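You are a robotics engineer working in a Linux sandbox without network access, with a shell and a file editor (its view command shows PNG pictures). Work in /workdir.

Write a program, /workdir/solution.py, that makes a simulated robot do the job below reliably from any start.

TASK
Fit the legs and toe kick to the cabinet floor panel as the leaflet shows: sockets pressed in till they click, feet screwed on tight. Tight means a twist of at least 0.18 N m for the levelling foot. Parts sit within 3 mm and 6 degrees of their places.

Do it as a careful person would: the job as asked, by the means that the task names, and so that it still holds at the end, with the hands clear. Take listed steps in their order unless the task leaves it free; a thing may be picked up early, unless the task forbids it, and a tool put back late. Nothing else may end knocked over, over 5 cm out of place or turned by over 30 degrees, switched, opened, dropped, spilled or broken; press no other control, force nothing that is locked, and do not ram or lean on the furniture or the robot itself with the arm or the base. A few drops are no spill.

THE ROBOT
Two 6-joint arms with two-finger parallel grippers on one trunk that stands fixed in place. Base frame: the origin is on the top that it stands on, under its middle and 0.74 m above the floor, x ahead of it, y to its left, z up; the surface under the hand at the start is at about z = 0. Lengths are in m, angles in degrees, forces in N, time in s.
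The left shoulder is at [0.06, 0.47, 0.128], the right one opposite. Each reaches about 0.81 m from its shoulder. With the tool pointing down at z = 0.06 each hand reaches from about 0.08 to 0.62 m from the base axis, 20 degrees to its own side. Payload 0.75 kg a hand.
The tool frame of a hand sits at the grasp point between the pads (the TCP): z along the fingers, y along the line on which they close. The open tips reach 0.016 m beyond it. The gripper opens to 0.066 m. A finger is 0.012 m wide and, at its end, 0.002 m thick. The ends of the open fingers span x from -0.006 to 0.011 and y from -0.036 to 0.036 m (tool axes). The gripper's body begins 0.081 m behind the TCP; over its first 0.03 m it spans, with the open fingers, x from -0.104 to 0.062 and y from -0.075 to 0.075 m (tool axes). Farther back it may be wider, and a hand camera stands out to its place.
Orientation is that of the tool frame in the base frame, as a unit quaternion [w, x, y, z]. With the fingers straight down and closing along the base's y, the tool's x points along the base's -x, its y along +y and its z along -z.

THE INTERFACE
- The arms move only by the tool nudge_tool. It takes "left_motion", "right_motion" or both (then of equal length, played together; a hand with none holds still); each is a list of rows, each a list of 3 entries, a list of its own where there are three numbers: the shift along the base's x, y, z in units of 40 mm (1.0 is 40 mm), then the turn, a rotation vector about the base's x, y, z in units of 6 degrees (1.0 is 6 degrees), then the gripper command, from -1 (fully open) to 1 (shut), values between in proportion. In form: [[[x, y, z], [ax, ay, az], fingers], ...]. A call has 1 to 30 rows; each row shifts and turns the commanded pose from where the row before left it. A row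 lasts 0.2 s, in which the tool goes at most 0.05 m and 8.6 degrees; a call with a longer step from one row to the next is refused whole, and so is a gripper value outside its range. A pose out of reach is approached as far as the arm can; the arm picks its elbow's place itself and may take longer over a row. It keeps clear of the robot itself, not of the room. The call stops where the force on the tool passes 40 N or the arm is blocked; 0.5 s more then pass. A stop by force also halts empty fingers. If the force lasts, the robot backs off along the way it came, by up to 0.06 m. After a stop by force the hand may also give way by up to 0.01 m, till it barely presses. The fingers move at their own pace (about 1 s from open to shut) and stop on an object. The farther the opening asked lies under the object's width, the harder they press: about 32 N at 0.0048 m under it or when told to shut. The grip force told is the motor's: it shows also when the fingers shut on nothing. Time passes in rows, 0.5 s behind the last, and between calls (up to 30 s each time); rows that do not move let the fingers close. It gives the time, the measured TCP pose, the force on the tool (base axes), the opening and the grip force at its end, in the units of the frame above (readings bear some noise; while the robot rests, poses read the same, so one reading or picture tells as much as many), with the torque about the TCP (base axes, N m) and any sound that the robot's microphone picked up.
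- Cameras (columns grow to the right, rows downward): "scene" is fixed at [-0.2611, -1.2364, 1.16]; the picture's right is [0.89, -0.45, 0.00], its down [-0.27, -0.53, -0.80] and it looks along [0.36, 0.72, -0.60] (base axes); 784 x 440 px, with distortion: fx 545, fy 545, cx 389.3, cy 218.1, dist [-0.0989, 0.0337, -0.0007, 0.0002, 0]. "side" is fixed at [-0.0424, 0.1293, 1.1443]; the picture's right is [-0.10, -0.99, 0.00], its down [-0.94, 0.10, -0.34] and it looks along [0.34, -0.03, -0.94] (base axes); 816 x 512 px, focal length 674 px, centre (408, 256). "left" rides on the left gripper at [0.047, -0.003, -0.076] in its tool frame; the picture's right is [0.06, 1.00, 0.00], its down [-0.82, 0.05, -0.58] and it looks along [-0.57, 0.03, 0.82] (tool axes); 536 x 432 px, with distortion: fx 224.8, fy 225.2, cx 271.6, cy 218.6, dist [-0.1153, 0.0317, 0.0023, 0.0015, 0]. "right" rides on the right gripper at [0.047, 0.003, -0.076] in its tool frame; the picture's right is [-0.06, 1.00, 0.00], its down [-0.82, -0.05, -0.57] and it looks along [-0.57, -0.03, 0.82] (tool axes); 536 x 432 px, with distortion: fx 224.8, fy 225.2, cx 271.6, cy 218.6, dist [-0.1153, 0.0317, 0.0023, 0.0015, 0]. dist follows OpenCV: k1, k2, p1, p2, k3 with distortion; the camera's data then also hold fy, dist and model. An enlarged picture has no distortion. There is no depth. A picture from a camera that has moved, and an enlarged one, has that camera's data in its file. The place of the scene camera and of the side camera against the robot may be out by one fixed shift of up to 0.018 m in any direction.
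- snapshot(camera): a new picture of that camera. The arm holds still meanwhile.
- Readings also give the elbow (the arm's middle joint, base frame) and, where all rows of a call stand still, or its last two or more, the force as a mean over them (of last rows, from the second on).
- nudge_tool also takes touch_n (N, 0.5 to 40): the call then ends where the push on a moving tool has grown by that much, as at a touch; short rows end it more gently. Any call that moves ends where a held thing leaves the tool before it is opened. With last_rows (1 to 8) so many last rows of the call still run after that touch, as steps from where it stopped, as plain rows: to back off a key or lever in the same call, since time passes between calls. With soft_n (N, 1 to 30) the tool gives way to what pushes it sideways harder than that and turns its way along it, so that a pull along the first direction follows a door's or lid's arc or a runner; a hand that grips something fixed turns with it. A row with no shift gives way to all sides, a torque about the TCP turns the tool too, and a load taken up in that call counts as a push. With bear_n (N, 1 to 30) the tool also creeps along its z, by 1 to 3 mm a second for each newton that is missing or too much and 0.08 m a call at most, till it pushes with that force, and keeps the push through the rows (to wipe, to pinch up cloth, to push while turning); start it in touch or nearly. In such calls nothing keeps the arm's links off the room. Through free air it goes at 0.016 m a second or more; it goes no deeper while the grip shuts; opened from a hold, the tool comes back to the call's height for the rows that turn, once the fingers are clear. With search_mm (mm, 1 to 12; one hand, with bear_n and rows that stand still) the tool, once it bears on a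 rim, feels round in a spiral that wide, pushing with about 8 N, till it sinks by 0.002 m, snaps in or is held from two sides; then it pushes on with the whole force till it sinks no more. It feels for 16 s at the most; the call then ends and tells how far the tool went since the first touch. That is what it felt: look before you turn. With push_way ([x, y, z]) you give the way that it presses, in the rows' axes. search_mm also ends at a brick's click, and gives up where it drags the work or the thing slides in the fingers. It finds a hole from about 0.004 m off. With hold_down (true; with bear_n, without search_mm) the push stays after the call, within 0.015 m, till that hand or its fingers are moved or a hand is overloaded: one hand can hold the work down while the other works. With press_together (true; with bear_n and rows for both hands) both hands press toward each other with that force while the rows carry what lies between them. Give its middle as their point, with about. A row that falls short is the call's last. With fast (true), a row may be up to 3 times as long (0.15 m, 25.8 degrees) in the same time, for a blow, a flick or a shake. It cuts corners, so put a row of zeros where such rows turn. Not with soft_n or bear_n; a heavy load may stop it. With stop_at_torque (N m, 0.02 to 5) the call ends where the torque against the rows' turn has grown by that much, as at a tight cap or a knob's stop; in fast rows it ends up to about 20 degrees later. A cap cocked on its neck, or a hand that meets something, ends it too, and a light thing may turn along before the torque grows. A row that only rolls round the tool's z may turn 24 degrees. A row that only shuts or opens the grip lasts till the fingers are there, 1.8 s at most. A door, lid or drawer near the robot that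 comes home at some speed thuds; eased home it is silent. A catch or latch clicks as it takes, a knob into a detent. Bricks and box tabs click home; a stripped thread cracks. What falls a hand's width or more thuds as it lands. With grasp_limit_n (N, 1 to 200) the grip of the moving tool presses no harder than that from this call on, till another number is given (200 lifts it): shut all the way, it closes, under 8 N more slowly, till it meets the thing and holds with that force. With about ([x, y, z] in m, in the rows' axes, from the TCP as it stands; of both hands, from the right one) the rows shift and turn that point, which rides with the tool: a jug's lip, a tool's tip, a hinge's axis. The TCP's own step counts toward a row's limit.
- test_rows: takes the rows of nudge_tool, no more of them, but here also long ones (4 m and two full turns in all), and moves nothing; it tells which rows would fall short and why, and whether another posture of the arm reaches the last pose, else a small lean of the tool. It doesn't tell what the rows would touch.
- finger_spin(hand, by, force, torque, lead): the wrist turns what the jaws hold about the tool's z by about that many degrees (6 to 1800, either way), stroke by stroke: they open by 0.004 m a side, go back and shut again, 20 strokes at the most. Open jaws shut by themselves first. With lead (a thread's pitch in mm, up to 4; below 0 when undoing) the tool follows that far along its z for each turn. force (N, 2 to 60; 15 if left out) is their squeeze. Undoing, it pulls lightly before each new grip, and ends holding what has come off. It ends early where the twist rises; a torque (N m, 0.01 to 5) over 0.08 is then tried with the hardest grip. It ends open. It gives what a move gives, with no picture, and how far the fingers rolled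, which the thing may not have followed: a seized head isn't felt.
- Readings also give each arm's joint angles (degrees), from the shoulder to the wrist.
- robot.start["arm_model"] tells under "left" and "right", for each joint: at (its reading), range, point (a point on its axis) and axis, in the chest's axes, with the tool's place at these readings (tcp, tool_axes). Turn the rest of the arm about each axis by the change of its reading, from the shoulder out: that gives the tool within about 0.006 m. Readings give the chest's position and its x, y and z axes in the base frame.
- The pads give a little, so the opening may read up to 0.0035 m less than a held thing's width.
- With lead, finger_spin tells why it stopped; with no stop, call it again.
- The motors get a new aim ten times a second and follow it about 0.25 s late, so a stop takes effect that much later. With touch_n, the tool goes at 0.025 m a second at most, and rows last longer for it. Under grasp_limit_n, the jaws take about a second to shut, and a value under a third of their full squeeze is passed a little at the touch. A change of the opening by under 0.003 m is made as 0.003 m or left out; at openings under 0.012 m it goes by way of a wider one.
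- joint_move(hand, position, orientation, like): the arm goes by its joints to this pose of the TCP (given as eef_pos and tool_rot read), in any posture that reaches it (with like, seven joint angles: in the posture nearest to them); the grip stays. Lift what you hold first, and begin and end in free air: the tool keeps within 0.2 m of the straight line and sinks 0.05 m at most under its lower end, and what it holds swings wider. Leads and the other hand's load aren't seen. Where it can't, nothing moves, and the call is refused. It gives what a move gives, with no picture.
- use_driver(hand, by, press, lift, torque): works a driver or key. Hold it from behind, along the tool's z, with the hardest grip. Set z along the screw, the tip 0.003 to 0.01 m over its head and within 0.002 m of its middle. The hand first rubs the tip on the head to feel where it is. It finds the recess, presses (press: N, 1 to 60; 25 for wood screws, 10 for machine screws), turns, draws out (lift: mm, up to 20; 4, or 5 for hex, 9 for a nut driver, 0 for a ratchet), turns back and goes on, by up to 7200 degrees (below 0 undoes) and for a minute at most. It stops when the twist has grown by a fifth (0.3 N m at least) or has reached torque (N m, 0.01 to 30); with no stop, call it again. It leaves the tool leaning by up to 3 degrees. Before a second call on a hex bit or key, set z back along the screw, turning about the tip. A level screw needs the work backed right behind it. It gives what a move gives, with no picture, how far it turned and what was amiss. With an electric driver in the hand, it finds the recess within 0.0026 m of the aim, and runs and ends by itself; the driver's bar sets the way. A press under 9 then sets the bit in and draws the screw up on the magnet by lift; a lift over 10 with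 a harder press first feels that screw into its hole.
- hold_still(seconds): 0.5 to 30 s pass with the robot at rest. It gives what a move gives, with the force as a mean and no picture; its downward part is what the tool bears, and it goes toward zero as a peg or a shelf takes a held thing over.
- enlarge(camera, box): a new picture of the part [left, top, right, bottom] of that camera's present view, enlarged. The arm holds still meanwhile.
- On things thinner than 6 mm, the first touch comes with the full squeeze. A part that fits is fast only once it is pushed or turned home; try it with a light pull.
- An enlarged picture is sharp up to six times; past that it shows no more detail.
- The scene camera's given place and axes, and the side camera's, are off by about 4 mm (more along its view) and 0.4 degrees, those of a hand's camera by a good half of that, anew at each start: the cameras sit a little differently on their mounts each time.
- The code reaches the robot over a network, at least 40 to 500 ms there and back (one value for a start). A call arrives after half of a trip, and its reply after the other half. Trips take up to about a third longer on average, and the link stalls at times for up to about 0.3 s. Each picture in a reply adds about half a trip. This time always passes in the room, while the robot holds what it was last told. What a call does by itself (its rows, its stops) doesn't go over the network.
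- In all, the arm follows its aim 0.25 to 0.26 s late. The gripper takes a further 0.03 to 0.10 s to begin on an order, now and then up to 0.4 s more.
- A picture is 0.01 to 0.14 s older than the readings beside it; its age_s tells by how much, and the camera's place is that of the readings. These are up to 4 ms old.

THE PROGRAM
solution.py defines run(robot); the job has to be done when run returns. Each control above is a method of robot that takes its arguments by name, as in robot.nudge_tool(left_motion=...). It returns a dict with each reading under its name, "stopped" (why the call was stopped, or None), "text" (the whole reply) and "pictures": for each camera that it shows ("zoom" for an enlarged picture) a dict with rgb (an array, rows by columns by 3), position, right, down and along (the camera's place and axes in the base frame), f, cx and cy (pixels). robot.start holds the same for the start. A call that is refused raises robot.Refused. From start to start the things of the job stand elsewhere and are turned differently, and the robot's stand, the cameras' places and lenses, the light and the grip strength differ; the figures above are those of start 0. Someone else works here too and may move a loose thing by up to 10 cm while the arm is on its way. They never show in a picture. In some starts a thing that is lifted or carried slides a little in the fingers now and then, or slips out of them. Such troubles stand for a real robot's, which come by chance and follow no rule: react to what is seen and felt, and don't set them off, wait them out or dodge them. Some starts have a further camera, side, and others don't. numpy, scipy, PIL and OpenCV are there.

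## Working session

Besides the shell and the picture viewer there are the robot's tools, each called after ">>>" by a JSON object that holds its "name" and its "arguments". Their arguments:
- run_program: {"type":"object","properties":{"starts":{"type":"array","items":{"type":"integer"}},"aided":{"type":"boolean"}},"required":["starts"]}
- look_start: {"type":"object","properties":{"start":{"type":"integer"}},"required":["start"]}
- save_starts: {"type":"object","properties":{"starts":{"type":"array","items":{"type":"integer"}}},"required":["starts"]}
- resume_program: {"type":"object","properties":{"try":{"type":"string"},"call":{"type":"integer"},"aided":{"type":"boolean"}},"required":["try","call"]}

Start 0 reads:
time: 0.0
left_eef_pos: [0.3592, 0.2129, 0.2117]
left_tool_rot: [-0.008, 0.003, 1.0, 0.007]
left_ft_force: [-0.5, 0.0, 0.5]
left_ft_torque: [0.01, 0.01, -0.05]
left_finger_gap: 0.0659
left_finger_force: 0.0
left_joint angles: [40.7, 7.6, 0.0, 83.6, 0.0, 90.1, 40.3]
left_elbow: [0.1351, 0.4059, 0.4182]
right_eef_pos: [0.3396, -0.0887, 0.2104]
right_tool_rot: [-0.006, -0.003, 1.0, -0.009]
right_ft_force: [0.8, 1.0, 0.3]
right_ft_torque: [0.01, 0.01, 0.04]
right_finger_gap: 0.0659
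right_finger_force: 0.0
right_joint angles: [53.8, 24.6, 0.0, 58.8, 0.0, 97.7, 53.3]
right_elbow: [0.166, -0.3259, 0.3759]
chest position: [-0.0, -0.0001, 0.1281]
chest axes: [[1.0, -0.0002, 0.0], [0.0002, 1.0, 0.0], [0.0, 0.0, 1.0]]
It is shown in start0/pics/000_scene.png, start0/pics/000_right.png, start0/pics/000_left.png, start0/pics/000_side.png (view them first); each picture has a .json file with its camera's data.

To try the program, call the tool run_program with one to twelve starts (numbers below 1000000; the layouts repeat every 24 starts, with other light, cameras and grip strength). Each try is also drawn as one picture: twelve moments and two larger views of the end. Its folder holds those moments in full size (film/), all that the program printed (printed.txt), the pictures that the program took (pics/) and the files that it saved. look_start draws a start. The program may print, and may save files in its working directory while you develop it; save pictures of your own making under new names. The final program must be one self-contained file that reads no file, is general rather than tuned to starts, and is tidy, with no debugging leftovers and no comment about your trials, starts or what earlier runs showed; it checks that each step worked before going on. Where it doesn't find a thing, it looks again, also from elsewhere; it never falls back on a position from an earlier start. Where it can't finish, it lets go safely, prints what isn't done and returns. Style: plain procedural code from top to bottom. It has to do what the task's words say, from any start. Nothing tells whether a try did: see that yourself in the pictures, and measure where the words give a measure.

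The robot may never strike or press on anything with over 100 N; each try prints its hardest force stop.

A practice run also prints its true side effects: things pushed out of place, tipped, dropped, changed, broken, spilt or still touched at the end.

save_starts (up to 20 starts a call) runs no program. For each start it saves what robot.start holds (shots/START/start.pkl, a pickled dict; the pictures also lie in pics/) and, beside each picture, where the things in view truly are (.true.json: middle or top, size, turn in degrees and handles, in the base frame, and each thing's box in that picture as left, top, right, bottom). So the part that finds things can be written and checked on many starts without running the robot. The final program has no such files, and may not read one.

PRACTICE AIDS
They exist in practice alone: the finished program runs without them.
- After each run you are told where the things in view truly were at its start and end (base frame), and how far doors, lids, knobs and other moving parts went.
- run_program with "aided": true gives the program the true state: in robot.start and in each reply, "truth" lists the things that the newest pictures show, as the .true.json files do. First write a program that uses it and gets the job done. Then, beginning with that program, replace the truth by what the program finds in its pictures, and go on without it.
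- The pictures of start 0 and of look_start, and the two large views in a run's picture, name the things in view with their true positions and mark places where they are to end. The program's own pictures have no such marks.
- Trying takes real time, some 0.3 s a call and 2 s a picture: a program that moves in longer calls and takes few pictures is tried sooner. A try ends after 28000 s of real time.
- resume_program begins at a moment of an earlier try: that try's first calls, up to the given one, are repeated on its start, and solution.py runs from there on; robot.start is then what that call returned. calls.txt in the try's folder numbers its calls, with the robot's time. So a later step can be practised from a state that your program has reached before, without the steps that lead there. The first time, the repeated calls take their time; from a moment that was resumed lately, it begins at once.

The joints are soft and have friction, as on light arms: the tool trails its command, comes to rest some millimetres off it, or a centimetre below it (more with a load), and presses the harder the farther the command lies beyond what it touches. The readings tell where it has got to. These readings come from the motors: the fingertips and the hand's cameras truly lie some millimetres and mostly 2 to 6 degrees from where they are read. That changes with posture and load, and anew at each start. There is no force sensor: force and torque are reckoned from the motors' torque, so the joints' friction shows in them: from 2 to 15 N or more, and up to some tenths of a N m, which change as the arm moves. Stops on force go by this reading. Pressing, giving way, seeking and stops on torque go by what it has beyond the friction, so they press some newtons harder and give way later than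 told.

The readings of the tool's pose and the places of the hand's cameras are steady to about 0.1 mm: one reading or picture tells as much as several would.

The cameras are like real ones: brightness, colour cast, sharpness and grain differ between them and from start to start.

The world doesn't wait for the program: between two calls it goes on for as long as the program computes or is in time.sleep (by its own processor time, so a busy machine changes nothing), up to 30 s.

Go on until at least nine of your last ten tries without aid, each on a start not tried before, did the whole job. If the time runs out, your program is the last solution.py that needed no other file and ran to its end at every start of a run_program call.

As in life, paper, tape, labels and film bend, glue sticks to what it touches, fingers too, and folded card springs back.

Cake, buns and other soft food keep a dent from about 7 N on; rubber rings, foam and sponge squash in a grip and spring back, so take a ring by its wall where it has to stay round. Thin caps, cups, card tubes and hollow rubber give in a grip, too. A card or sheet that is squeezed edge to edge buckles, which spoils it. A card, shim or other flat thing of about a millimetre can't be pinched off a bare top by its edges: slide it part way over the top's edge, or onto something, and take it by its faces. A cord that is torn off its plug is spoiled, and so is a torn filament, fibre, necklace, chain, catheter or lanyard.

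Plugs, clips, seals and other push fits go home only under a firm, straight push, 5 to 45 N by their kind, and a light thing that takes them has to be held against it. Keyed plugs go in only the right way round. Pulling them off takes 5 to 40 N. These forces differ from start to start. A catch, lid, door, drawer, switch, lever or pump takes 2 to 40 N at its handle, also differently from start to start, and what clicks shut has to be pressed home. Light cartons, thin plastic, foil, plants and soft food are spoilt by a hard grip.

```bash
cd /workdir; ls -laR . | head -50; cat start0/pics/*.json; nproc; free -g; python3 -c "import cv2, scipy, numpy; print(cv2.__version__, scipy.__version__, numpy.__version__)"; pip list 2>/dev/null
```

```text
.:
total 16
drwxr-xr-x  4 agent agent 4096 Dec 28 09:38 .
drwxr-xr-x 22 root  root  4096 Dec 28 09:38 ..
drwxr-xr-x  2 agent agent 4096 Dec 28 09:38 pics
drwxr-xr-x  3 agent agent 4096 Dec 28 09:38 start0

./pics:
total 8
drwxr-xr-x 2 agent agent 4096 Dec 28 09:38 .
drwxr-xr-x 4 agent agent 4096 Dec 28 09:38 ..

./start0:
total 12
drwxr-xr-x 3 agent agent 4096 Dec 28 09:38 .
drwxr-xr-x 4 agent agent 4096 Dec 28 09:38 ..
drwxr-xr-x 2 agent agent 4096 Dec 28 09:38 pics

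./start0/pics:
total 1624
drwxr-xr-x 2 agent agent   4096 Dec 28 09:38 .
drwxr-xr-x 3 agent agent   4096 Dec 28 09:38 ..
-rw-r--r-- 1 agent agent    276 Jan  1  1970 000_left.json
-rw-r--r-- 1 agent agent 319913 Jan  1  1970 000_left.png
-rw-r--r-- 1 agent agent    279 Jan  1  1970 000_right.json
-rw-r--r-- 1 agent agent 273333 Jan  1  1970 000_right.png
-rw-r--r-- 1 agent agent    277 Jan  1  1970 000_scene.json
-rw-r--r-- 1 agent agent 453995 Jan  1  1970 000_scene.png
-rw-r--r-- 1 agent agent    199 Jan  1  1970 000_side.json
-rw-r--r-- 1 agent agent 582158 Jan  1  1970 000_side.png
{"position": [0.3118, 0.2095, 0.2881], "right": [-0.0564, 0.9983, 0.0142], "down": [0.8253, 0.0386, 0.5633], "along": [0.5619, 0.0434, -0.8261], "f": 224.8, "cx": 271.6, "cy": 218.6, "fy": 225.2, "dist": [-0.1153, 0.0317, 0.0023, 0.0015, 0], "model": "radial", "age_s": 0.023}{"position": [0.2935, -0.0853, 0.2862], "right": [0.0509, 0.9986, -0.0184], "down": [0.8241, -0.0316, 0.5656], "along": [0.5642, -0.0439, -0.8245], "f": 224.8, "cx": 271.6, "cy": 218.6, "fy": 225.2, "dist": [-0.1153, 0.0317, 0.0023, 0.0015, 0], "model": "radial", "age_s": 0.045}{"position": [-0.2611, -1.2364, 1.16], "right": [0.8911, -0.4537, 0.0], "down": [-0.2701, -0.5304, -0.8036], "along": [0.3646, 0.7161, -0.5952], "f": 545.0, "cx": 389.3, "cy": 218.1, "fy": 545.0, "dist": [-0.0989, 0.0337, -0.0007, 0.0002, 0], "model": "radial", "age_s": 0.091}{"position": [-0.0424, 0.1293, 1.1443], "right": [-0.1009, -0.9949, 0.0], "down": [-0.9365, 0.095, -0.3376], "along": [0.3359, -0.0341, -0.9413], "f": 674.3, "cx": 408.0, "cy": 256.0, "age_s": 0.115}2
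               total        used        free      shared  buff/cache   available
Mem:               3           0           3           0           0           3
Swap:              0           0           0
4.12.0 1.16.1 2.3.5
```

View /workdir/start0/pics/000_scene.png

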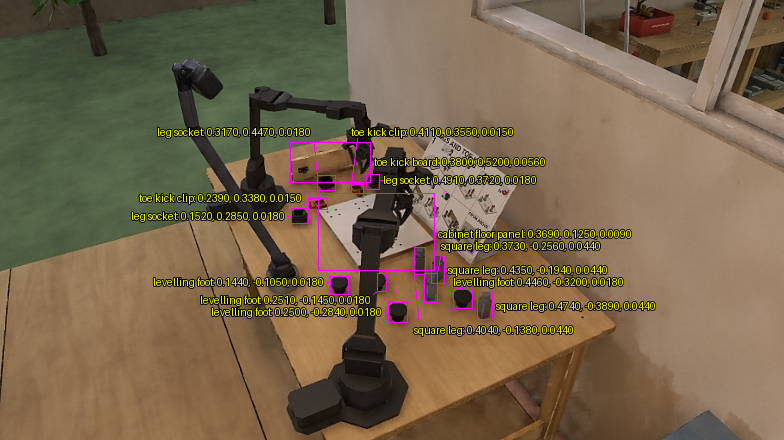

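View /workdir/start0/pics/000_side.png

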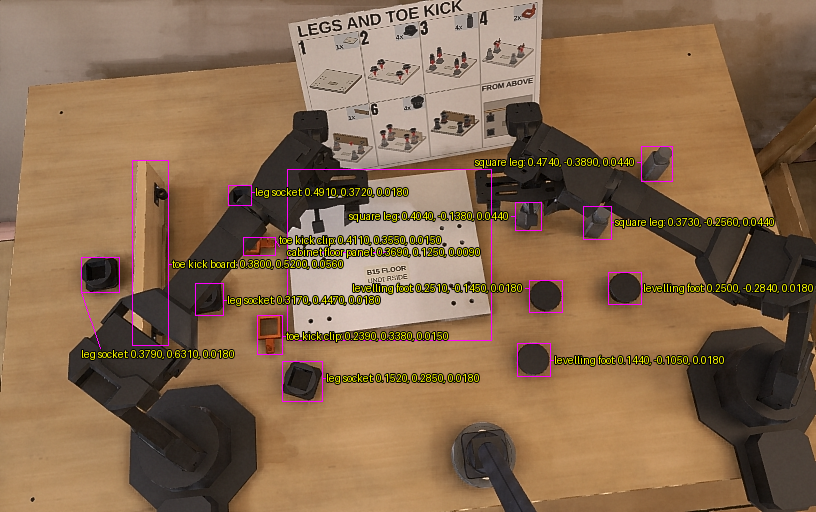

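View /workdir/start0/pics/000_left.png

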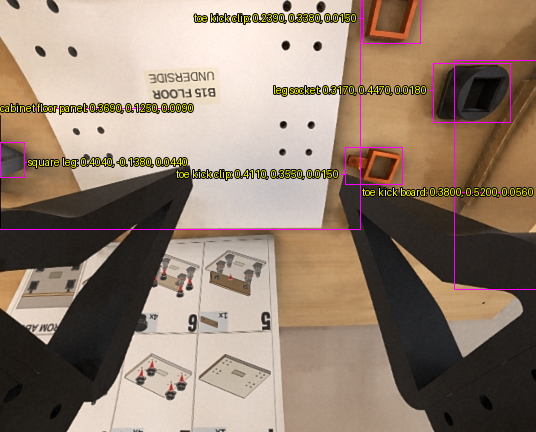

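View /workdir/start0/pics/000_right.png

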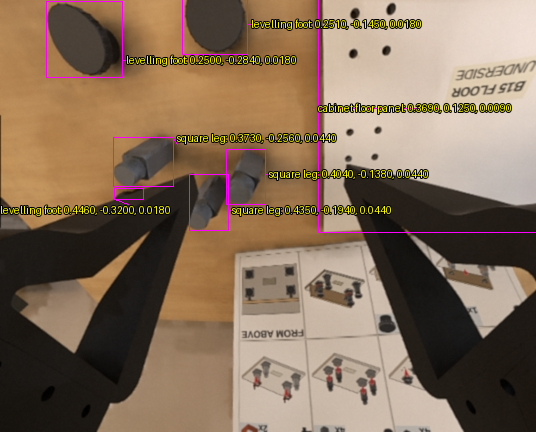

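>>> {"name": "save_starts", "arguments": {"starts": [0,1,2,3,4,5,6,7,8,9,10,11]}}

```text
shots/0: start.pkl, pics/000_scene.true.json, pics/000_right.true.json, pics/000_left.true.json, pics/000_side.true.json
shots/1: start.pkl, pics/000_scene.true.json, pics/000_right.true.json, pics/000_left.true.json, pics/000_side.true.json
shots/2: start.pkl, pics/000_scene.true.json, pics/000_right.true.json, pics/000_left.true.json, pics/000_side.true.json
shots/3: start.pkl, pics/000_scene.true.json, pics/000_right.true.json, pics/000_left.true.json, pics/000_side.true.json
shots/4: start.pkl, pics/000_scene.true.json, pics/000_right.true.json, pics/000_left.true.json, pics/000_side.true.json
shots/5: start.pkl, pics/000_scene.true.json, pics/000_right.true.json, pics/000_left.true.json, pics/000_side.true.json
shots/6: start.pkl, pics/000_scene.true.json, pics/000_right.true.json, pics/000_left.true.json, pics/000_side.true.json
shots/7: start.pkl, pics/000_scene.true.json, pics/000_right.true.json, pics/000_left.true.json, pics/000_side.true.json
shots/8: start.pkl, pics/000_scene.true.json, pics/000_right.true.json, pics/000_left.true.json, pics/000_side.true.json
shots/9: start.pkl, pics/000_scene.true.json, pics/000_right.true.json, pics/000_left.true.json, pics/000_side.true.json
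shots/10: start.pkl, pics/000_scene.true.json, pics/000_right.true.json, pics/000_left.true.json, pics/000_side.true.json
shots/11: start.pkl, pics/000_scene.true.json, pics/000_right.true.json, pics/000_left.true.json, pics/000_side.true.json
```

```bash
cd /workdir; ls -R shots | head -40; cat shots/0/pics/*side*.true.json
```

```text
shots:
0
1
10
11
2
3
4
5
6
7
8
9

shots/0:
pics
start.pkl

shots/0/pics:
000_left.json
000_left.png
000_left.true.json
000_right.json
000_right.png
000_right.true.json
000_scene.json
000_scene.png
000_scene.true.json
000_side.json
000_side.png
000_side.true.json

shots/1:
pics
start.pkl

shots/1/pics:
000_left.json
000_left.png
000_left.true.json
{"time_s": 0.0, "things": [{"name": "cabinet floor panel", "centre": [0.369, 0.125, 0.009], "size": [0.34, 0.28, 0.018], "yaw": -89.0, "tilt": 0, "foot_top_z": [0.0, 0.018], "box": [287, 169, 491, 340]}, {"name": "square leg", "centre": [0.474, -0.389, 0.044], "size": [0.03, 0.03, 0.088], "yaw": 87.0, "tilt": 0, "foot_top_z": [0.0, 0.088], "box": [641, 146, 672, 181]}, {"name": "square leg", "centre": [0.435, -0.194, 0.044], "size": [0.03, 0.03, 0.088], "yaw": 23.0, "tilt": 0, "foot_top_z": [0.0, 0.088]}, {"name": "square leg", "centre": [0.373, -0.256, 0.044], "size": [0.03, 0.03, 0.088], "yaw": 166.0, "tilt": 0, "foot_top_z": [0.0, 0.088], "box": [583, 206, 611, 239]}, {"name": "square leg", "centre": [0.404, -0.138, 0.044], "size": [0.03, 0.03, 0.088], "yaw": -123.0, "tilt": 0, "foot_top_z": [0.0, 0.088], "box": [515, 202, 541, 230]}, {"name": "toe kick clip", "centre": [0.239, 0.338, 0.015], "size": [0.04, 0.065, 0.03], "yaw": 88.0, "tilt": 0, "foot_top_z": [0.0, 0.03], "box": [257, 315, 282, 354]}, {"name": "toe kick clip", "centre": [0.411, 0.355, 0.015], "size": [0.04, 0.065, 0.03], "yaw":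 173.0, "tilt": 0, "foot_top_z": [0.0, 0.03], "box": [243, 237, 275, 255]}, {"name": "toe kick board", "centre": [0.38, 0.52, 0.056], "size": [0.34, 0.036, 0.092], "yaw": 0.0, "tilt": 0, "foot_top_z": [0.01, 0.102], "box": [132, 160, 168, 345]}, {"name": "leg socket", "centre": [0.317, 0.447, 0.018], "size": [0.056, 0.056, 0.035], "yaw": 94.0, "tilt": 0, "foot_top_z": [0.0, 0.035], "box": [195, 283, 223, 315]}, {"name": "levelling foot", "centre": [0.25, -0.284, 0.018], "size": [0.053, 0.053, 0.036], "yaw": -42.0, "tilt": 0, "foot_top_z": [0.0, 0.036], "box": [608, 272, 641, 304]}, {"name": "leg socket", "centre": [0.152, 0.285, 0.018], "size": [0.056, 0.056, 0.035], "yaw": -23.0, "tilt": 0, "foot_top_z": [0.0, 0.035], "box": [282, 361, 322, 401]}, {"name": "levelling foot", "centre": [0.144, -0.105, 0.018], "size": [0.053, 0.053, 0.036], "yaw": 14.0, "tilt": 0, "foot_top_z": [0.0, 0.036], "box": [517, 343, 550, 376]}, {"name": "leg socket", "centre": [0.491, 0.372, 0.018], "size": [0.056, 0.056, 0.035], "yaw": -91.0, "tilt": 0, "foot_top_z": [0.0, 0.035], "box": [228, 185, 251, 205]}, {"name": "levelling foot", "centre": [0.446, -0.32, 0.018], "size": [0.053, 0.053, 0.036], "yaw": -141.0, "tilt": 0, "foot_top_z": [0.0, 0.036]}, {"name": "leg socket", "centre": [0.379, 0.631, 0.018], "size": [0.056, 0.056, 0.035], "yaw": 95.0, "tilt": 0, "foot_top_z": [0.0, 0.035], "box": [81, 257, 119, 292]}, {"name": "levelling foot", "centre": [0.251, -0.145, 0.018], "size": [0.053, 0.053, 0.036], "yaw": -101.0, "tilt": 0, "foot_top_z": [0.0, 0.036], "box": [529, 280, 562, 312]}]}
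```

```bash
cd /workdir; cat > /tmp/a.py <<'E'
import pickle, json, glob, numpy as np, cv2
s=pickle.load(open('shots/0/start.pkl','rb'))
for k,v in s.items():
    if k!='pictures': print(k, v)
for k,v in s['pictures'].items(): print(k,{a:(b if a!='rgb' else b.shape) for a,b in v.items()})
for i in range(12):
    s=pickle.load(open(f'shots/{i}/start.pkl','rb'))
    th={}
    for f in glob.glob(f'shots/{i}/pics/*.true.json'):
        for t in json.load(open(f))['things']:
            th[(t['name'],tuple(t['centre']))]=t
    print(i, list(s['pictures']), s['left_eef_pos'], s['right_eef_pos'], s.get('chest position'))
    for k in sorted(th): print('   ',k, th[k]['yaw'], th[k]['size'], th[k]['tilt'])
E
python3 /tmp/a.py
```

```text
stopped None
text time: 0.0
left_eef_pos: [0.3592, 0.2129, 0.2117]
left_tool_rot: [-0.008, 0.003, 1.0, 0.007]
left_ft_force: [-0.5, 0.0, 0.5]
left_ft_torque: [0.01, 0.01, -0.05]
left_finger_gap: 0.0659
left_finger_force: 0.0
left_joint angles: [40.7, 7.6, 0.0, 83.6, 0.0, 90.1, 40.3]
left_elbow: [0.1351, 0.4059, 0.4182]
right_eef_pos: [0.3396, -0.0887, 0.2104]
right_tool_rot: [-0.006, -0.003, 1.0, -0.009]
right_ft_force: [0.8, 1.0, 0.3]
right_ft_torque: [0.01, 0.01, 0.04]
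right_finger_gap: 0.0659
right_finger_force: 0.0
right_joint angles: [53.8, 24.6, 0.0, 58.8, 0.0, 97.7, 53.3]
right_elbow: [0.166, -0.3259, 0.3759]
chest position: [-0.0, -0.0001, 0.1281]
chest axes: [[1.0, -0.0002, 0.0], [0.0002, 1.0, 0.0], [0.0, 0.0, 1.0]]
time 0.0
left_eef_pos [0.3592, 0.2129, 0.2117]
left_tool_rot [-0.008, 0.003, 1.0, 0.007]
left_ft_force [-0.5, 0.0, 0.5]
left_ft_torque [0.01, 0.01, -0.05]
left_finger_gap 0.0659
left_finger_force 0.0
left_joint angles [40.7, 7.6, 0.0, 83.6, 0.0, 90.1, 40.3]
left_elbow [0.1351, 0.4059, 0.4182]
right_eef_pos [0.3396, -0.0887, 0.2104]
right_tool_rot [-0.006, -0.003, 1.0, -0.009]
right_ft_force [0.8, 1.0, 0.3]
right_ft_torque [0.01, 0.01, 0.04]
right_finger_gap 0.0659
right_finger_force 0.0
right_joint angles [53.8, 24.6, 0.0, 58.8, 0.0, 97.7, 53.3]
right_elbow [0.166, -0.3259, 0.3759]
chest position [-0.0, -0.0001, 0.1281]
chest axes [[1.0, -0.0002, 0.0], [0.0002, 1.0, 0.0], [0.0, 0.0, 1.0]]
arm_model {'left': {'at': [40.68, 7.59, 0.0, 83.58, -0.01, 90.06, 40.34], 'range': [[-175.0, 175.0], [-104.0, 70.0], [0.0, 0.0], [2.0, 178.0], [-175.0, 175.0], [-105.0, 126.0], [-175.0, 175.0]], 'point': [[0.06, 0.47, -0.048], [0.06, 0.47, 0.0], [0.06, 0.47, 0.0], [0.1348, 0.4057, 0.2895], [0.2865, 0.2754, 0.2855], [0.3623, 0.2102, 0.2834], [0.3606, 0.2117, 0.1787]], 'axis': [[0.0, 0.0, -1.0], [0.6518, 0.7584, 0.0], [0.0, 0.0, 0.0], [0.6518, 0.7584, 0.0], [-0.7582, 0.6517, 0.0204], [0.6518, 0.7584, 0.0001], [0.0162, -0.0141, 0.9998]], 'slides': [False, False, False, False, False, False, False], 'tcp': [0.3591, 0.213, 0.0837], 'tool_axes': [[-0.9999, 0.0051, 0.0155], [0.0053, 0.9999, 0.0141], [-0.0154, 0.0141, -0.9998]]}, 'right': {'at': [53.76, 24.64, 0.0, 58.85, 0.05, 97.74, 53.3], 'range': [[-175.0, 175.0], [-104.0, 70.0], [0.0, 0.0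], [2.0, 178.0], [-175.0, 175.0], [-105.0, 126.0], [-175.0, 175.0]], 'point': [[0.06, -0.47, -0.048], [0.06, -0.47, 0.0], [0.06, -0.47, 0.0], [0.1659, -0.3255, 0.2479], [0.2834, -0.1652, 0.2706], [0.3422, -0.0851, 0.2819], [0.3408, -0.0868, 0.1772]], 'axis': [[0.0, 0.0, 1.0], [-0.8065, 0.5912, 0.0], [0.0, 0.0, 0.0], [-0.8065, 0.5912, 0.0], [0.5874, 0.8013, 0.1135], [-0.8066, 0.5911, 0.0008], [-0.0133, -0.0168, -0.9998]], 'slides': [False, False, False, False, False, False, False], 'tcp': [0.3396, -0.0884, 0.0822], 'tool_axes': [[-0.9999, -0.0071, 0.0127], [-0.0074, 0.9998, -0.0167], [-0.0125, -0.0168, -0.9998]]}}
scene {'position': array([-0.2611, -1.2364,  1.16  ]), 'right': array([ 0.8911, -0.4537,  0.    ]), 'down': array([-0.2701, -0.5304, -0.8036]), 'along': array([ 0.3646,  0.7161, -0.5952]), 'f': 545.0, 'cx': 389.3, 'cy': 218.1, 'fy': 545.0, 'dist': array([-0.0989,  0.0337, -0.0007,  0.0002,  0.    ]), 'model': 'radial', 'age_s': 0.091, 'rgb': (440, 784, 3)}
right {'position': array([ 0.2935, -0.0853,  0.2862]), 'right': array([ 0.0509,  0.9986, -0.0184]), 'down': array([ 0.8241, -0.0316,  0.5656]), 'along': array([ 0.5642, -0.0439, -0.8245]), 'f': 224.8, 'cx': 271.6, 'cy': 218.6, 'fy': 225.2, 'dist': array([-0.1153,  0.0317,  0.0023,  0.0015,  0.    ]), 'model': 'radial', 'age_s': 0.045, 'rgb': (432, 536, 3)}
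left {'position': array([0.3118, 0.2095, 0.2881]), 'right': array([-0.0564,  0.9983,  0.0142]), 'down': array([0.8253, 0.0386, 0.5633]), 'along': array([ 0.5619,  0.0434, -0.8261]), 'f': 224.8, 'cx': 271.6, 'cy': 218.6, 'fy': 225.2, 'dist': array([-0.1153,  0.0317,  0.0023,  0.0015,  0.    ]), 'model': 'radial', 'age_s': 0.023, 'rgb': (432, 536, 3)}
side {'position': array([-0.0424,  0.1293,  1.1443]), 'right': array([-0.1009, -0.9949,  0.    ]), 'down': array([-0.9365,  0.095 , -0.3376]), 'along': array([ 0.3359, -0.0341, -0.9413]), 'f': 674.3, 'cx': 408.0, 'cy': 256.0, 'age_s': 0.115, 'rgb': (512, 816, 3)}
0 ['scene', 'right', 'left', 'side'] [0.3592, 0.2129, 0.2117] [0.3396, -0.0887, 0.2104] [-0.0, -0.0001, 0.1281]
    ('cabinet floor panel', (0.369, 0.125, 0.009)) -89.0 [0.34, 0.28, 0.018] 0
    ('leg socket', (0.152, 0.285, 0.018)) -23.0 [0.056, 0.056, 0.035] 0
    ('leg socket', (0.317, 0.447, 0.018)) 94.0 [0.056, 0.056, 0.035] 0
    ('leg socket', (0.379, 0.631, 0.018)) 95.0 [0.056, 0.056, 0.035] 0
    ('leg socket', (0.491, 0.372, 0.018)) -91.0 [0.056, 0.056, 0.035] 0
    ('levelling foot', (0.144, -0.105, 0.018)) 14.0 [0.053, 0.053, 0.036] 0
    ('levelling foot', (0.25, -0.284, 0.018)) -42.0 [0.053, 0.053, 0.036] 0
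    ('levelling foot', (0.251, -0.145, 0.018)) -101.0 [0.053, 0.053, 0.036] 0
    ('levelling foot', (0.446, -0.32, 0.018)) -141.0 [0.053, 0.053, 0.036] 0
    ('square leg', (0.373, -0.256, 0.044)) 166.0 [0.03, 0.03, 0.088] 0
    ('square leg', (0.404, -0.138, 0.044)) -123.0 [0.03, 0.03, 0.088] 0
    ('square leg', (0.435, -0.194, 0.044)) 23.0 [0.03, 0.03, 0.088] 0
    ('square leg', (0.474, -0.389, 0.044)) 87.0 [0.03, 0.03, 0.088] 0
    ('toe kick board', (0.38, 0.52, 0.056)) 0.0 [0.34, 0.036, 0.092] 0
    ('toe kick clip', (0.239, 0.338, 0.015)) 88.0 [0.04, 0.065, 0.03] 0
    ('toe kick clip', (0.411, 0.355, 0.015)) 173.0 [0.04, 0.065, 0.03] 0
1 ['scene', 'right', 'left', 'side'] [0.4168, 0.2929, 0.2116] [0.3335, -0.1113, 0.2109] [0.0002, -0.0, 0.1281]
    ('cabinet floor panel', (0.34, 0.15, 0.009)) -90.0 [0.34, 0.28, 0.018] 0
    ('leg socket', (0.215, 0.404, 0.018)) -165.0 [0.056, 0.056, 0.035] 0
    ('leg socket', (0.271, 0.52, 0.018)) -91.0 [0.056, 0.056, 0.035] 0
    ('leg socket', (0.33, 0.399, 0.018)) 140.0 [0.056, 0.056, 0.035] 0
    ('leg socket', (0.536, 0.487, 0.018)) 30.0 [0.056, 0.056, 0.035] 0
    ('levelling foot', (0.278, -0.071, 0.018)) -155.0 [0.053, 0.053, 0.036] 0
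    ('levelling foot', (0.305, -0.248, 0.018)) -122.0 [0.053, 0.053, 0.036] 0
    ('levelling foot', (0.419, -0.273, 0.018)) -30.0 [0.053, 0.053, 0.036] 0
    ('levelling foot', (0.499, -0.085, 0.018)) 1.0 [0.053, 0.053, 0.036] 0
    ('square leg', (0.158, 0.13, 0.044)) -31.0 [0.03, 0.03, 0.088] 0
    ('square leg', (0.229, -0.166, 0.044)) -93.0 [0.03, 0.03, 0.088] 0
    ('square leg', (0.417, -0.09, 0.044)) -104.0 [0.03, 0.03, 0.088] 0
    ('square leg', (0.506, -0.209, 0.044)) 114.0 [0.03, 0.03, 0.088] 0
    ('toe kick board', (0.413, 0.644, 0.046)) -5.0 [0.34, 0.036, 0.092] 0
    ('toe kick clip', (0.43, 0.383, 0.015)) -89.0 [0.04, 0.065, 0.03] 0
    ('toe kick clip', (0.505, 0.376, 0.015)) -176.0 [0.04, 0.065, 0.03] 0
2 ['scene', 'right', 'left', 'side'] [0.3465, 0.0631, 0.2111] [0.2993, -0.2933, 0.3349] [0.0, 0.0001, 0.128]
    ('cabinet floor panel', (0.317, -0.07, 0.009)) -178.0 [0.34, 0.28, 0.018] 0
    ('leg socket', (0.189, 0.192, 0.018)) -88.0 [0.056, 0.056, 0.035] 0
    ('leg socket', (0.197, 0.311, 0.018)) 42.0 [0.056, 0.056, 0.035] 0
    ('leg socket', (0.333, 0.149, 0.018)) 61.0 [0.056, 0.056, 0.035] 0
    ('leg socket', (0.358, 0.28, 0.018)) -117.0 [0.056, 0.056, 0.035] 0
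    ('levelling foot', (0.289, -0.409, 0.018)) -144.0 [0.053, 0.053, 0.036] 0
    ('levelling foot', (0.427, -0.48, 0.018)) 68.0 [0.053, 0.053, 0.036] 0
    ('levelling foot', (0.448, -0.294, 0.018)) 108.0 [0.053, 0.053, 0.036] 0
    ('levelling foot', (0.551, -0.417, 0.018)) -10.0 [0.053, 0.053, 0.036] 0
    ('square leg', (0.139, -0.327, 0.044)) -108.0 [0.03, 0.03, 0.088] 0
    ('square leg', (0.271, -0.278, 0.044)) -10.0 [0.03, 0.03, 0.088] 0
    ('square leg', (0.301, -0.5, 0.044)) 141.0 [0.03, 0.03, 0.088] 0
    ('square leg', (0.435, -0.367, 0.044)) -103.0 [0.03, 0.03, 0.088] 0
    ('toe kick board', (0.401, 0.467, 0.046)) 35.0 [0.34, 0.036, 0.092] 0
    ('toe kick clip', (0.487, 0.143, 0.015)) -18.0 [0.04, 0.065, 0.03] 0
    ('toe kick clip', (0.605, 0.237, 0.015)) 70.0 [0.04, 0.065, 0.03] 0
3 ['scene', 'right', 'left', 'side'] [0.3476, 0.056, 0.2098] [0.3783, -0.2571, 0.2387] [-0.0, 0.0001, 0.1279]
    ('cabinet floor panel', (0.341, -0.03, 0.009)) -90.0 [0.34, 0.28, 0.018] 0
    ('leg socket', (0.146, -0.058, 0.018)) -123.0 [0.056, 0.056, 0.035] 0
    ('leg socket', (0.313, 0.302, 0.018)) -81.0 [0.056, 0.056, 0.035] 0
    ('leg socket', (0.361, 0.484, 0.018)) -153.0 [0.056, 0.056, 0.035] 0
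    ('leg socket', (0.435, 0.193, 0.018)) 65.0 [0.056, 0.056, 0.035] 0
    ('levelling foot', (0.051, -0.223, 0.018)) -70.0 [0.053, 0.053, 0.036] 0
    ('levelling foot', (0.248, -0.459, 0.018)) 147.0 [0.053, 0.053, 0.036] 0
    ('levelling foot', (0.296, -0.328, 0.018)) -33.0 [0.053, 0.053, 0.036] 0
    ('levelling foot', (0.426, -0.395, 0.018)) 79.0 [0.053, 0.053, 0.036] 0
    ('square leg', (0.157, -0.147, 0.044)) -103.0 [0.03, 0.03, 0.088] 0
    ('square leg', (0.228, -0.551, 0.044)) -146.0 [0.03, 0.03, 0.088] 0
    ('square leg', (0.328, -0.534, 0.044)) -78.0 [0.03, 0.03, 0.088] 0
    ('square leg', (0.467, -0.258, 0.044)) 14.0 [0.03, 0.03, 0.088] 0
    ('toe kick board', (0.38, 0.37, 0.056)) 0.0 [0.34, 0.036, 0.092] 0
    ('toe kick clip', (0.211, 0.217, 0.015)) -44.0 [0.04, 0.065, 0.03] 0
    ('toe kick clip', (0.592, 0.273, 0.015)) 8.0 [0.04, 0.065, 0.03] 0
4 ['scene', 'right', 'left', 'side'] [0.2876, 0.0068, 0.2107] [0.3236, -0.2649, 0.2925] [-0.0, -0.0, 0.1278]
    ('cabinet floor panel', (0.294, -0.039, 0.009)) -3.0 [0.34, 0.28, 0.018] 0
    ('leg socket', (0.053, 0.241, 0.018)) -7.0 [0.056, 0.056, 0.035] 0
    ('leg socket', (0.323, 0.178, 0.018)) 62.0 [0.056, 0.056, 0.035] 0
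    ('leg socket', (0.494, 0.176, 0.018)) -142.0 [0.056, 0.056, 0.035] 0
    ('leg socket', (0.641, 0.209, 0.018)) -47.0 [0.056, 0.056, 0.035] 0
    ('levelling foot', (0.257, -0.465, 0.018)) 34.0 [0.053, 0.053, 0.036] 0
    ('levelling foot', (0.319, -0.359, 0.018)) -150.0 [0.053, 0.053, 0.036] 0
    ('levelling foot', (0.388, -0.471, 0.018)) -106.0 [0.053, 0.053, 0.036] 0
    ('levelling foot', (0.469, -0.37, 0.018)) 83.0 [0.053, 0.053, 0.036] 0
    ('square leg', (0.238, -0.307, 0.044)) -111.0 [0.03, 0.03, 0.088] 0
    ('square leg', (0.281, -0.234, 0.044)) -143.0 [0.03, 0.03, 0.088] 0
    ('square leg', (0.401, -0.267, 0.044)) -18.0 [0.03, 0.03, 0.088] 0
    ('square leg', (0.527, -0.267, 0.044)) 162.0 [0.03, 0.03, 0.088] 0
    ('toe kick board', (0.38, 0.37, 0.056)) 0.0 [0.34, 0.036, 0.092] 0
    ('toe kick clip', (0.292, 0.288, 0.015)) 33.0 [0.04, 0.065, 0.03] 0
    ('toe kick clip', (0.453, 0.268, 0.015)) -103.0 [0.04, 0.065, 0.03] 0
5 ['scene', 'right', 'left', 'side'] [0.3576, 0.2163, 0.2117] [0.3945, -0.4719, 0.2046] [-0.0001, -0.0001, 0.1281]
    ('cabinet floor panel', (0.354, 0.022, 0.009)) -90.0 [0.34, 0.28, 0.018] 0
    ('leg socket', (0.07, 0.314, 0.018)) -46.0 [0.056, 0.056, 0.035] 0
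    ('leg socket', (0.148, 0.073, 0.018)) -161.0 [0.056, 0.056, 0.035] 0
    ('leg socket', (0.238, 0.322, 0.018)) -2.0 [0.056, 0.056, 0.035] 0
    ('leg socket', (0.325, 0.293, 0.018)) -98.0 [0.056, 0.056, 0.035] 0
    ('levelling foot', (0.187, -0.294, 0.018)) 134.0 [0.053, 0.053, 0.036] 0
    ('levelling foot', (0.215, -0.207, 0.018)) 106.0 [0.053, 0.053, 0.036] 0
    ('levelling foot', (0.344, -0.265, 0.018)) -27.0 [0.053, 0.053, 0.036] 0
    ('levelling foot', (0.452, -0.204, 0.018)) 169.0 [0.053, 0.053, 0.036] 0
    ('square leg', (0.089, -0.07, 0.044)) -74.0 [0.03, 0.03, 0.088] 0
    ('square leg', (0.158, -0.081, 0.044)) 54.0 [0.03, 0.03, 0.088] 0
    ('square leg', (0.271, -0.322, 0.044)) 119.0 [0.03, 0.03, 0.088] 0
    ('square leg', (0.533, -0.316, 0.044)) 105.0 [0.03, 0.03, 0.088] 0
    ('toe kick board', (0.38, 0.47, 0.056)) 0.0 [0.34, 0.036, 0.092] 0
    ('toe kick clip', (0.273, 0.554, 0.015)) -117.0 [0.04, 0.065, 0.03] 0
    ('toe kick clip', (0.538, 0.361, 0.015)) -105.0 [0.04, 0.065, 0.03] 0
6 ['scene', 'right', 'left', 'side'] [0.3401, 0.0943, 0.2117] [0.3945, -0.4689, 0.2043] [0.0001, 0.0001, 0.1282]
    ('cabinet floor panel', (0.345, 0.022, 0.009)) 92.0 [0.34, 0.28, 0.018] 0
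    ('leg socket', (0.183, 0.276, 0.018)) 127.0 [0.056, 0.056, 0.035] 0
    ('leg socket', (0.237, 0.378, 0.018)) 173.0 [0.056, 0.056, 0.035] 0
    ('leg socket', (0.341, 0.246, 0.018)) -16.0 [0.056, 0.056, 0.035] 0
    ('leg socket', (0.368, 0.344, 0.018)) 156.0 [0.056, 0.056, 0.035] 0
    ('levelling foot', (0.199, -0.388, 0.018)) -8.0 [0.053, 0.053, 0.036] 0
    ('levelling foot', (0.331, -0.283, 0.018)) -161.0 [0.053, 0.053, 0.036] 0
    ('levelling foot', (0.423, -0.222, 0.018)) -21.0 [0.053, 0.053, 0.036] 0
    ('levelling foot', (0.491, -0.345, 0.018)) -3.0 [0.053, 0.053, 0.036] 0
    ('square leg', (0.09, -0.274, 0.044)) 159.0 [0.03, 0.03, 0.088] 0
    ('square leg', (0.163, -0.189, 0.044)) -13.0 [0.03, 0.03, 0.088] 0
    ('square leg', (0.524, -0.193, 0.044)) -27.0 [0.03, 0.03, 0.088] 0
    ('square leg', (0.526, -0.25, 0.044)) 175.0 [0.03, 0.03, 0.088] 0
    ('toe kick board', (0.38, 0.47, 0.056)) 0.0 [0.34, 0.036, 0.092] 0
    ('toe kick clip', (0.126, 0.15, 0.015)) -17.0 [0.04, 0.065, 0.03] 0
    ('toe kick clip', (0.472, 0.28, 0.015)) -115.0 [0.04, 0.065, 0.03] 0
7 ['scene', 'right', 'left', 'side'] [0.3766, 0.1796, 0.2112] [0.3154, -0.1572, 0.2111] [0.0001, 0.0001, 0.1279]
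    ('cabinet floor panel', (0.34, 0.1, 0.009)) -90.0 [0.34, 0.28, 0.018] 0
    ('leg socket', (0.129, 0.241, 0.018)) -27.0 [0.056, 0.056, 0.035] 0
    ('leg socket', (0.238, 0.503, 0.018)) -57.0 [0.056, 0.056, 0.035] 0
    ('leg socket', (0.462, 0.365, 0.018)) -114.0 [0.056, 0.056, 0.035] 0
    ('leg socket', (0.509, 0.45, 0.018)) 171.0 [0.056, 0.056, 0.035] 0
    ('levelling foot', (0.124, -0.063, 0.018)) 62.0 [0.053, 0.053, 0.036] 0
    ('levelling foot', (0.343, -0.223, 0.018)) -16.0 [0.053, 0.053, 0.036] 0
    ('levelling foot', (0.356, -0.374, 0.018)) 114.0 [0.053, 0.053, 0.036] 0
    ('levelling foot', (0.477, -0.255, 0.018)) 19.0 [0.053, 0.053, 0.036] 0
    ('square leg', (0.214, -0.351, 0.044)) -178.0 [0.03, 0.03, 0.088] 0
    ('square leg', (0.355, -0.117, 0.044)) -54.0 [0.03, 0.03, 0.088] 0
    ('square leg', (0.467, -0.144, 0.044)) -154.0 [0.03, 0.03, 0.088] 0
    ('square leg', (0.521, -0.07, 0.044)) 44.0 [0.03, 0.03, 0.088] 0
    ('toe kick board', (0.307, 0.662, 0.046)) -165.0 [0.34, 0.036, 0.092] 0
    ('toe kick clip', (0.263, 0.392, 0.015)) 23.0 [0.04, 0.065, 0.03] 0
    ('toe kick clip', (0.521, 0.169, 0.015)) -8.0 [0.04, 0.065, 0.03] 0
8 ['scene', 'right', 'left', 'side'] [0.3772, 0.178, 0.2113] [0.3295, -0.1246, 0.2113] [-0.0, 0.0001, 0.1281]
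    ('cabinet floor panel', (0.336, 0.059, 0.009)) -91.0 [0.34, 0.28, 0.018] 0
    ('leg socket', (0.104, 0.226, 0.018)) 19.0 [0.056, 0.056, 0.035] 0
    ('leg socket', (0.105, 0.127, 0.018)) 60.0 [0.056, 0.056, 0.035] 0
    ('leg socket', (0.315, 0.282, 0.018)) -85.0 [0.056, 0.056, 0.035] 0
    ('leg socket', (0.317, 0.399, 0.018)) -52.0 [0.056, 0.056, 0.035] 0
    ('levelling foot', (0.284, -0.432, 0.018)) -165.0 [0.053, 0.053, 0.036] 0
    ('levelling foot', (0.301, -0.326, 0.018)) 141.0 [0.053, 0.053, 0.036] 0
    ('levelling foot', (0.534, -0.148, 0.018)) -24.0 [0.053, 0.053, 0.036] 0
    ('levelling foot', (0.606, -0.294, 0.018)) 88.0 [0.053, 0.053, 0.036] 0
    ('square leg', (0.099, -0.021, 0.044)) -92.0 [0.03, 0.03, 0.088] 0
    ('square leg', (0.16, -0.235, 0.044)) -109.0 [0.03, 0.03, 0.088] 0
    ('square leg', (0.284, -0.192, 0.044)) 88.0 [0.03, 0.03, 0.088] 0
    ('square leg', (0.429, -0.203, 0.044)) 90.0 [0.03, 0.03, 0.088] 0
    ('toe kick board', (0.421, 0.56, 0.046)) 168.0 [0.34, 0.036, 0.092] 0
    ('toe kick clip', (0.46, 0.302, 0.015)) -126.0 [0.04, 0.065, 0.03] 0
    ('toe kick clip', (0.504, 0.423, 0.015)) 41.0 [0.04, 0.065, 0.03] 0
9 ['scene', 'right', 'left', 'side'] [0.3258, 0.1379, 0.2518] [0.312, -0.1665, 0.274] [-0.0, 0.0001, 0.128]
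    ('cabinet floor panel', (0.34, -0.05, 0.009)) -90.0 [0.34, 0.28, 0.018] 0
    ('leg socket', (0.116, 0.141, 0.018)) 114.0 [0.056, 0.056, 0.035] 0
    ('leg socket', (0.139, 0.255, 0.018)) 3.0 [0.056, 0.056, 0.035] 0
    ('leg socket', (0.251, 0.455, 0.018)) -149.0 [0.056, 0.056, 0.035] 0
    ('leg socket', (0.471, 0.468, 0.018)) 158.0 [0.056, 0.056, 0.035] 0
    ('levelling foot', (0.119, -0.184, 0.018)) 162.0 [0.053, 0.053, 0.036] 0
    ('levelling foot', (0.32, -0.522, 0.018)) -17.0 [0.053, 0.053, 0.036] 0
    ('levelling foot', (0.487, -0.395, 0.018)) 86.0 [0.053, 0.053, 0.036] 0
    ('levelling foot', (0.574, -0.408, 0.018)) 97.0 [0.053, 0.053, 0.036] 0
    ('square leg', (0.054, -0.273, 0.044)) -107.0 [0.03, 0.03, 0.088] 0
    ('square leg', (0.202, -0.47, 0.044)) -32.0 [0.03, 0.03, 0.088] 0
    ('square leg', (0.446, -0.285, 0.044)) 43.0 [0.03, 0.03, 0.088] 0
    ('square leg', (0.502, -0.271, 0.044)) 13.0 [0.03, 0.03, 0.088] 0
    ('toe kick board', (0.518, 0.174, 0.046)) 89.0 [0.34, 0.036, 0.092] 0
    ('toe kick clip', (0.242, 0.196, 0.015)) 156.0 [0.04, 0.065, 0.03] 0
    ('toe kick clip', (0.341, 0.266, 0.015)) 36.0 [0.04, 0.065, 0.03] 0
10 ['scene', 'right', 'left', 'side'] [0.3351, 0.1099, 0.2114] [0.3538, -0.2213, 0.2419] [0.0, -0.0, 0.1282]
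    ('cabinet floor panel', (0.293, 0.052, 0.009)) 180.0 [0.34, 0.28, 0.018] 0
    ('leg socket', (0.173, 0.278, 0.018)) 95.0 [0.056, 0.056, 0.035] 0
    ('leg socket', (0.216, 0.438, 0.018)) -153.0 [0.056, 0.056, 0.035] 0
    ('leg socket', (0.297, 0.279, 0.018)) -117.0 [0.056, 0.056, 0.035] 0
    ('leg socket', (0.511, 0.396, 0.018)) 64.0 [0.056, 0.056, 0.035] 0
    ('levelling foot', (0.199, -0.377, 0.018)) -108.0 [0.053, 0.053, 0.036] 0
    ('levelling foot', (0.347, -0.162, 0.018)) -136.0 [0.053, 0.053, 0.036] 0
    ('levelling foot', (0.418, -0.408, 0.018)) -13.0 [0.053, 0.053, 0.036] 0
    ('levelling foot', (0.536, -0.363, 0.018)) -61.0 [0.053, 0.053, 0.036] 0
    ('square leg', (0.201, -0.137, 0.044)) 33.0 [0.03, 0.03, 0.088] 0
    ('square leg', (0.206, -0.255, 0.044)) 119.0 [0.03, 0.03, 0.088] 0
    ('square leg', (0.367, -0.301, 0.044)) -21.0 [0.03, 0.03, 0.088] 0
    ('square leg', (0.442, -0.138, 0.044)) -42.0 [0.03, 0.03, 0.088] 0
    ('toe kick board', (0.423, 0.513, 0.046)) -2.0 [0.34, 0.036, 0.092] 0
    ('toe kick clip', (0.387, 0.239, 0.015)) -81.0 [0.04, 0.065, 0.03] 0
    ('toe kick clip', (0.419, 0.339, 0.015)) -146.0 [0.04, 0.065, 0.03] 0
11 ['scene', 'right', 'left', 'side'] [0.3065, 0.1772, 0.2559] [0.3459, -0.0603, 0.2096] [0.0, -0.0001, 0.1279]
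    ('cabinet floor panel', (0.34, 0.1, 0.009)) -90.0 [0.34, 0.28, 0.018] 0
    ('leg socket', (0.243, 0.383, 0.018)) -151.0 [0.056, 0.056, 0.035] 0
    ('leg socket', (0.343, 0.447, 0.018)) -128.0 [0.056, 0.056, 0.035] 0
    ('leg socket', (0.345, 0.326, 0.018)) -115.0 [0.056, 0.056, 0.035] 0
    ('leg socket', (0.454, 0.358, 0.018)) 92.0 [0.056, 0.056, 0.035] 0
    ('levelling foot', (0.222, -0.273, 0.018)) -143.0 [0.053, 0.053, 0.036] 0
    ('levelling foot', (0.307, -0.235, 0.018)) -97.0 [0.053, 0.053, 0.036] 0
    ('levelling foot', (0.347, -0.335, 0.018)) -132.0 [0.053, 0.053, 0.036] 0
    ('levelling foot', (0.466, -0.191, 0.018)) -113.0 [0.053, 0.053, 0.036] 0
    ('square leg', (0.042, -0.14, 0.044)) 141.0 [0.03, 0.03, 0.088] 0
    ('square leg', (0.102, 0.084, 0.044)) 102.0 [0.03, 0.03, 0.088] 0
    ('square leg', (0.159, 0.162, 0.044)) 153.0 [0.03, 0.03, 0.088] 0
    ('square leg', (0.517, 0.033, 0.044)) -40.0 [0.03, 0.03, 0.088] 0
    ('toe kick board', (0.372, 0.577, 0.046)) -16.0 [0.34, 0.036, 0.092] 0
    ('toe kick clip', (0.472, 0.439, 0.015)) -80.0 [0.04, 0.065, 0.03] 0
    ('toe kick clip', (0.524, 0.363, 0.015)) 2.0 [0.04, 0.065, 0.03] 0
```

```bash
cd /workdir; mkdir -p v; python3 -c "
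import cv2,numpy as np
ims=[cv2.imread(f'shots/{i}/pics/000_side.png') for i in range(12)]
print([None if i is None else i.shape for i in ims])
ims=[cv2.resize(i,(816,512)) for i in ims]
cv2.imwrite('v/a.png',np.vstack([np.hstack(ims[i:i+2]) for i in (0,2,4)]))
cv2.imwrite('v/b.png',np.vstack([np.hstack(ims[i:i+2]) for i in (6,8,10)]))
"
```

```text
[(512, 816, 3), (512, 816, 3), (512, 816, 3), (512, 816, 3), (512, 816, 3), (512, 816, 3), (512, 816, 3), (512, 816, 3), (512, 816, 3), (512, 816, 3), (512, 816, 3), (512, 816, 3)]
```

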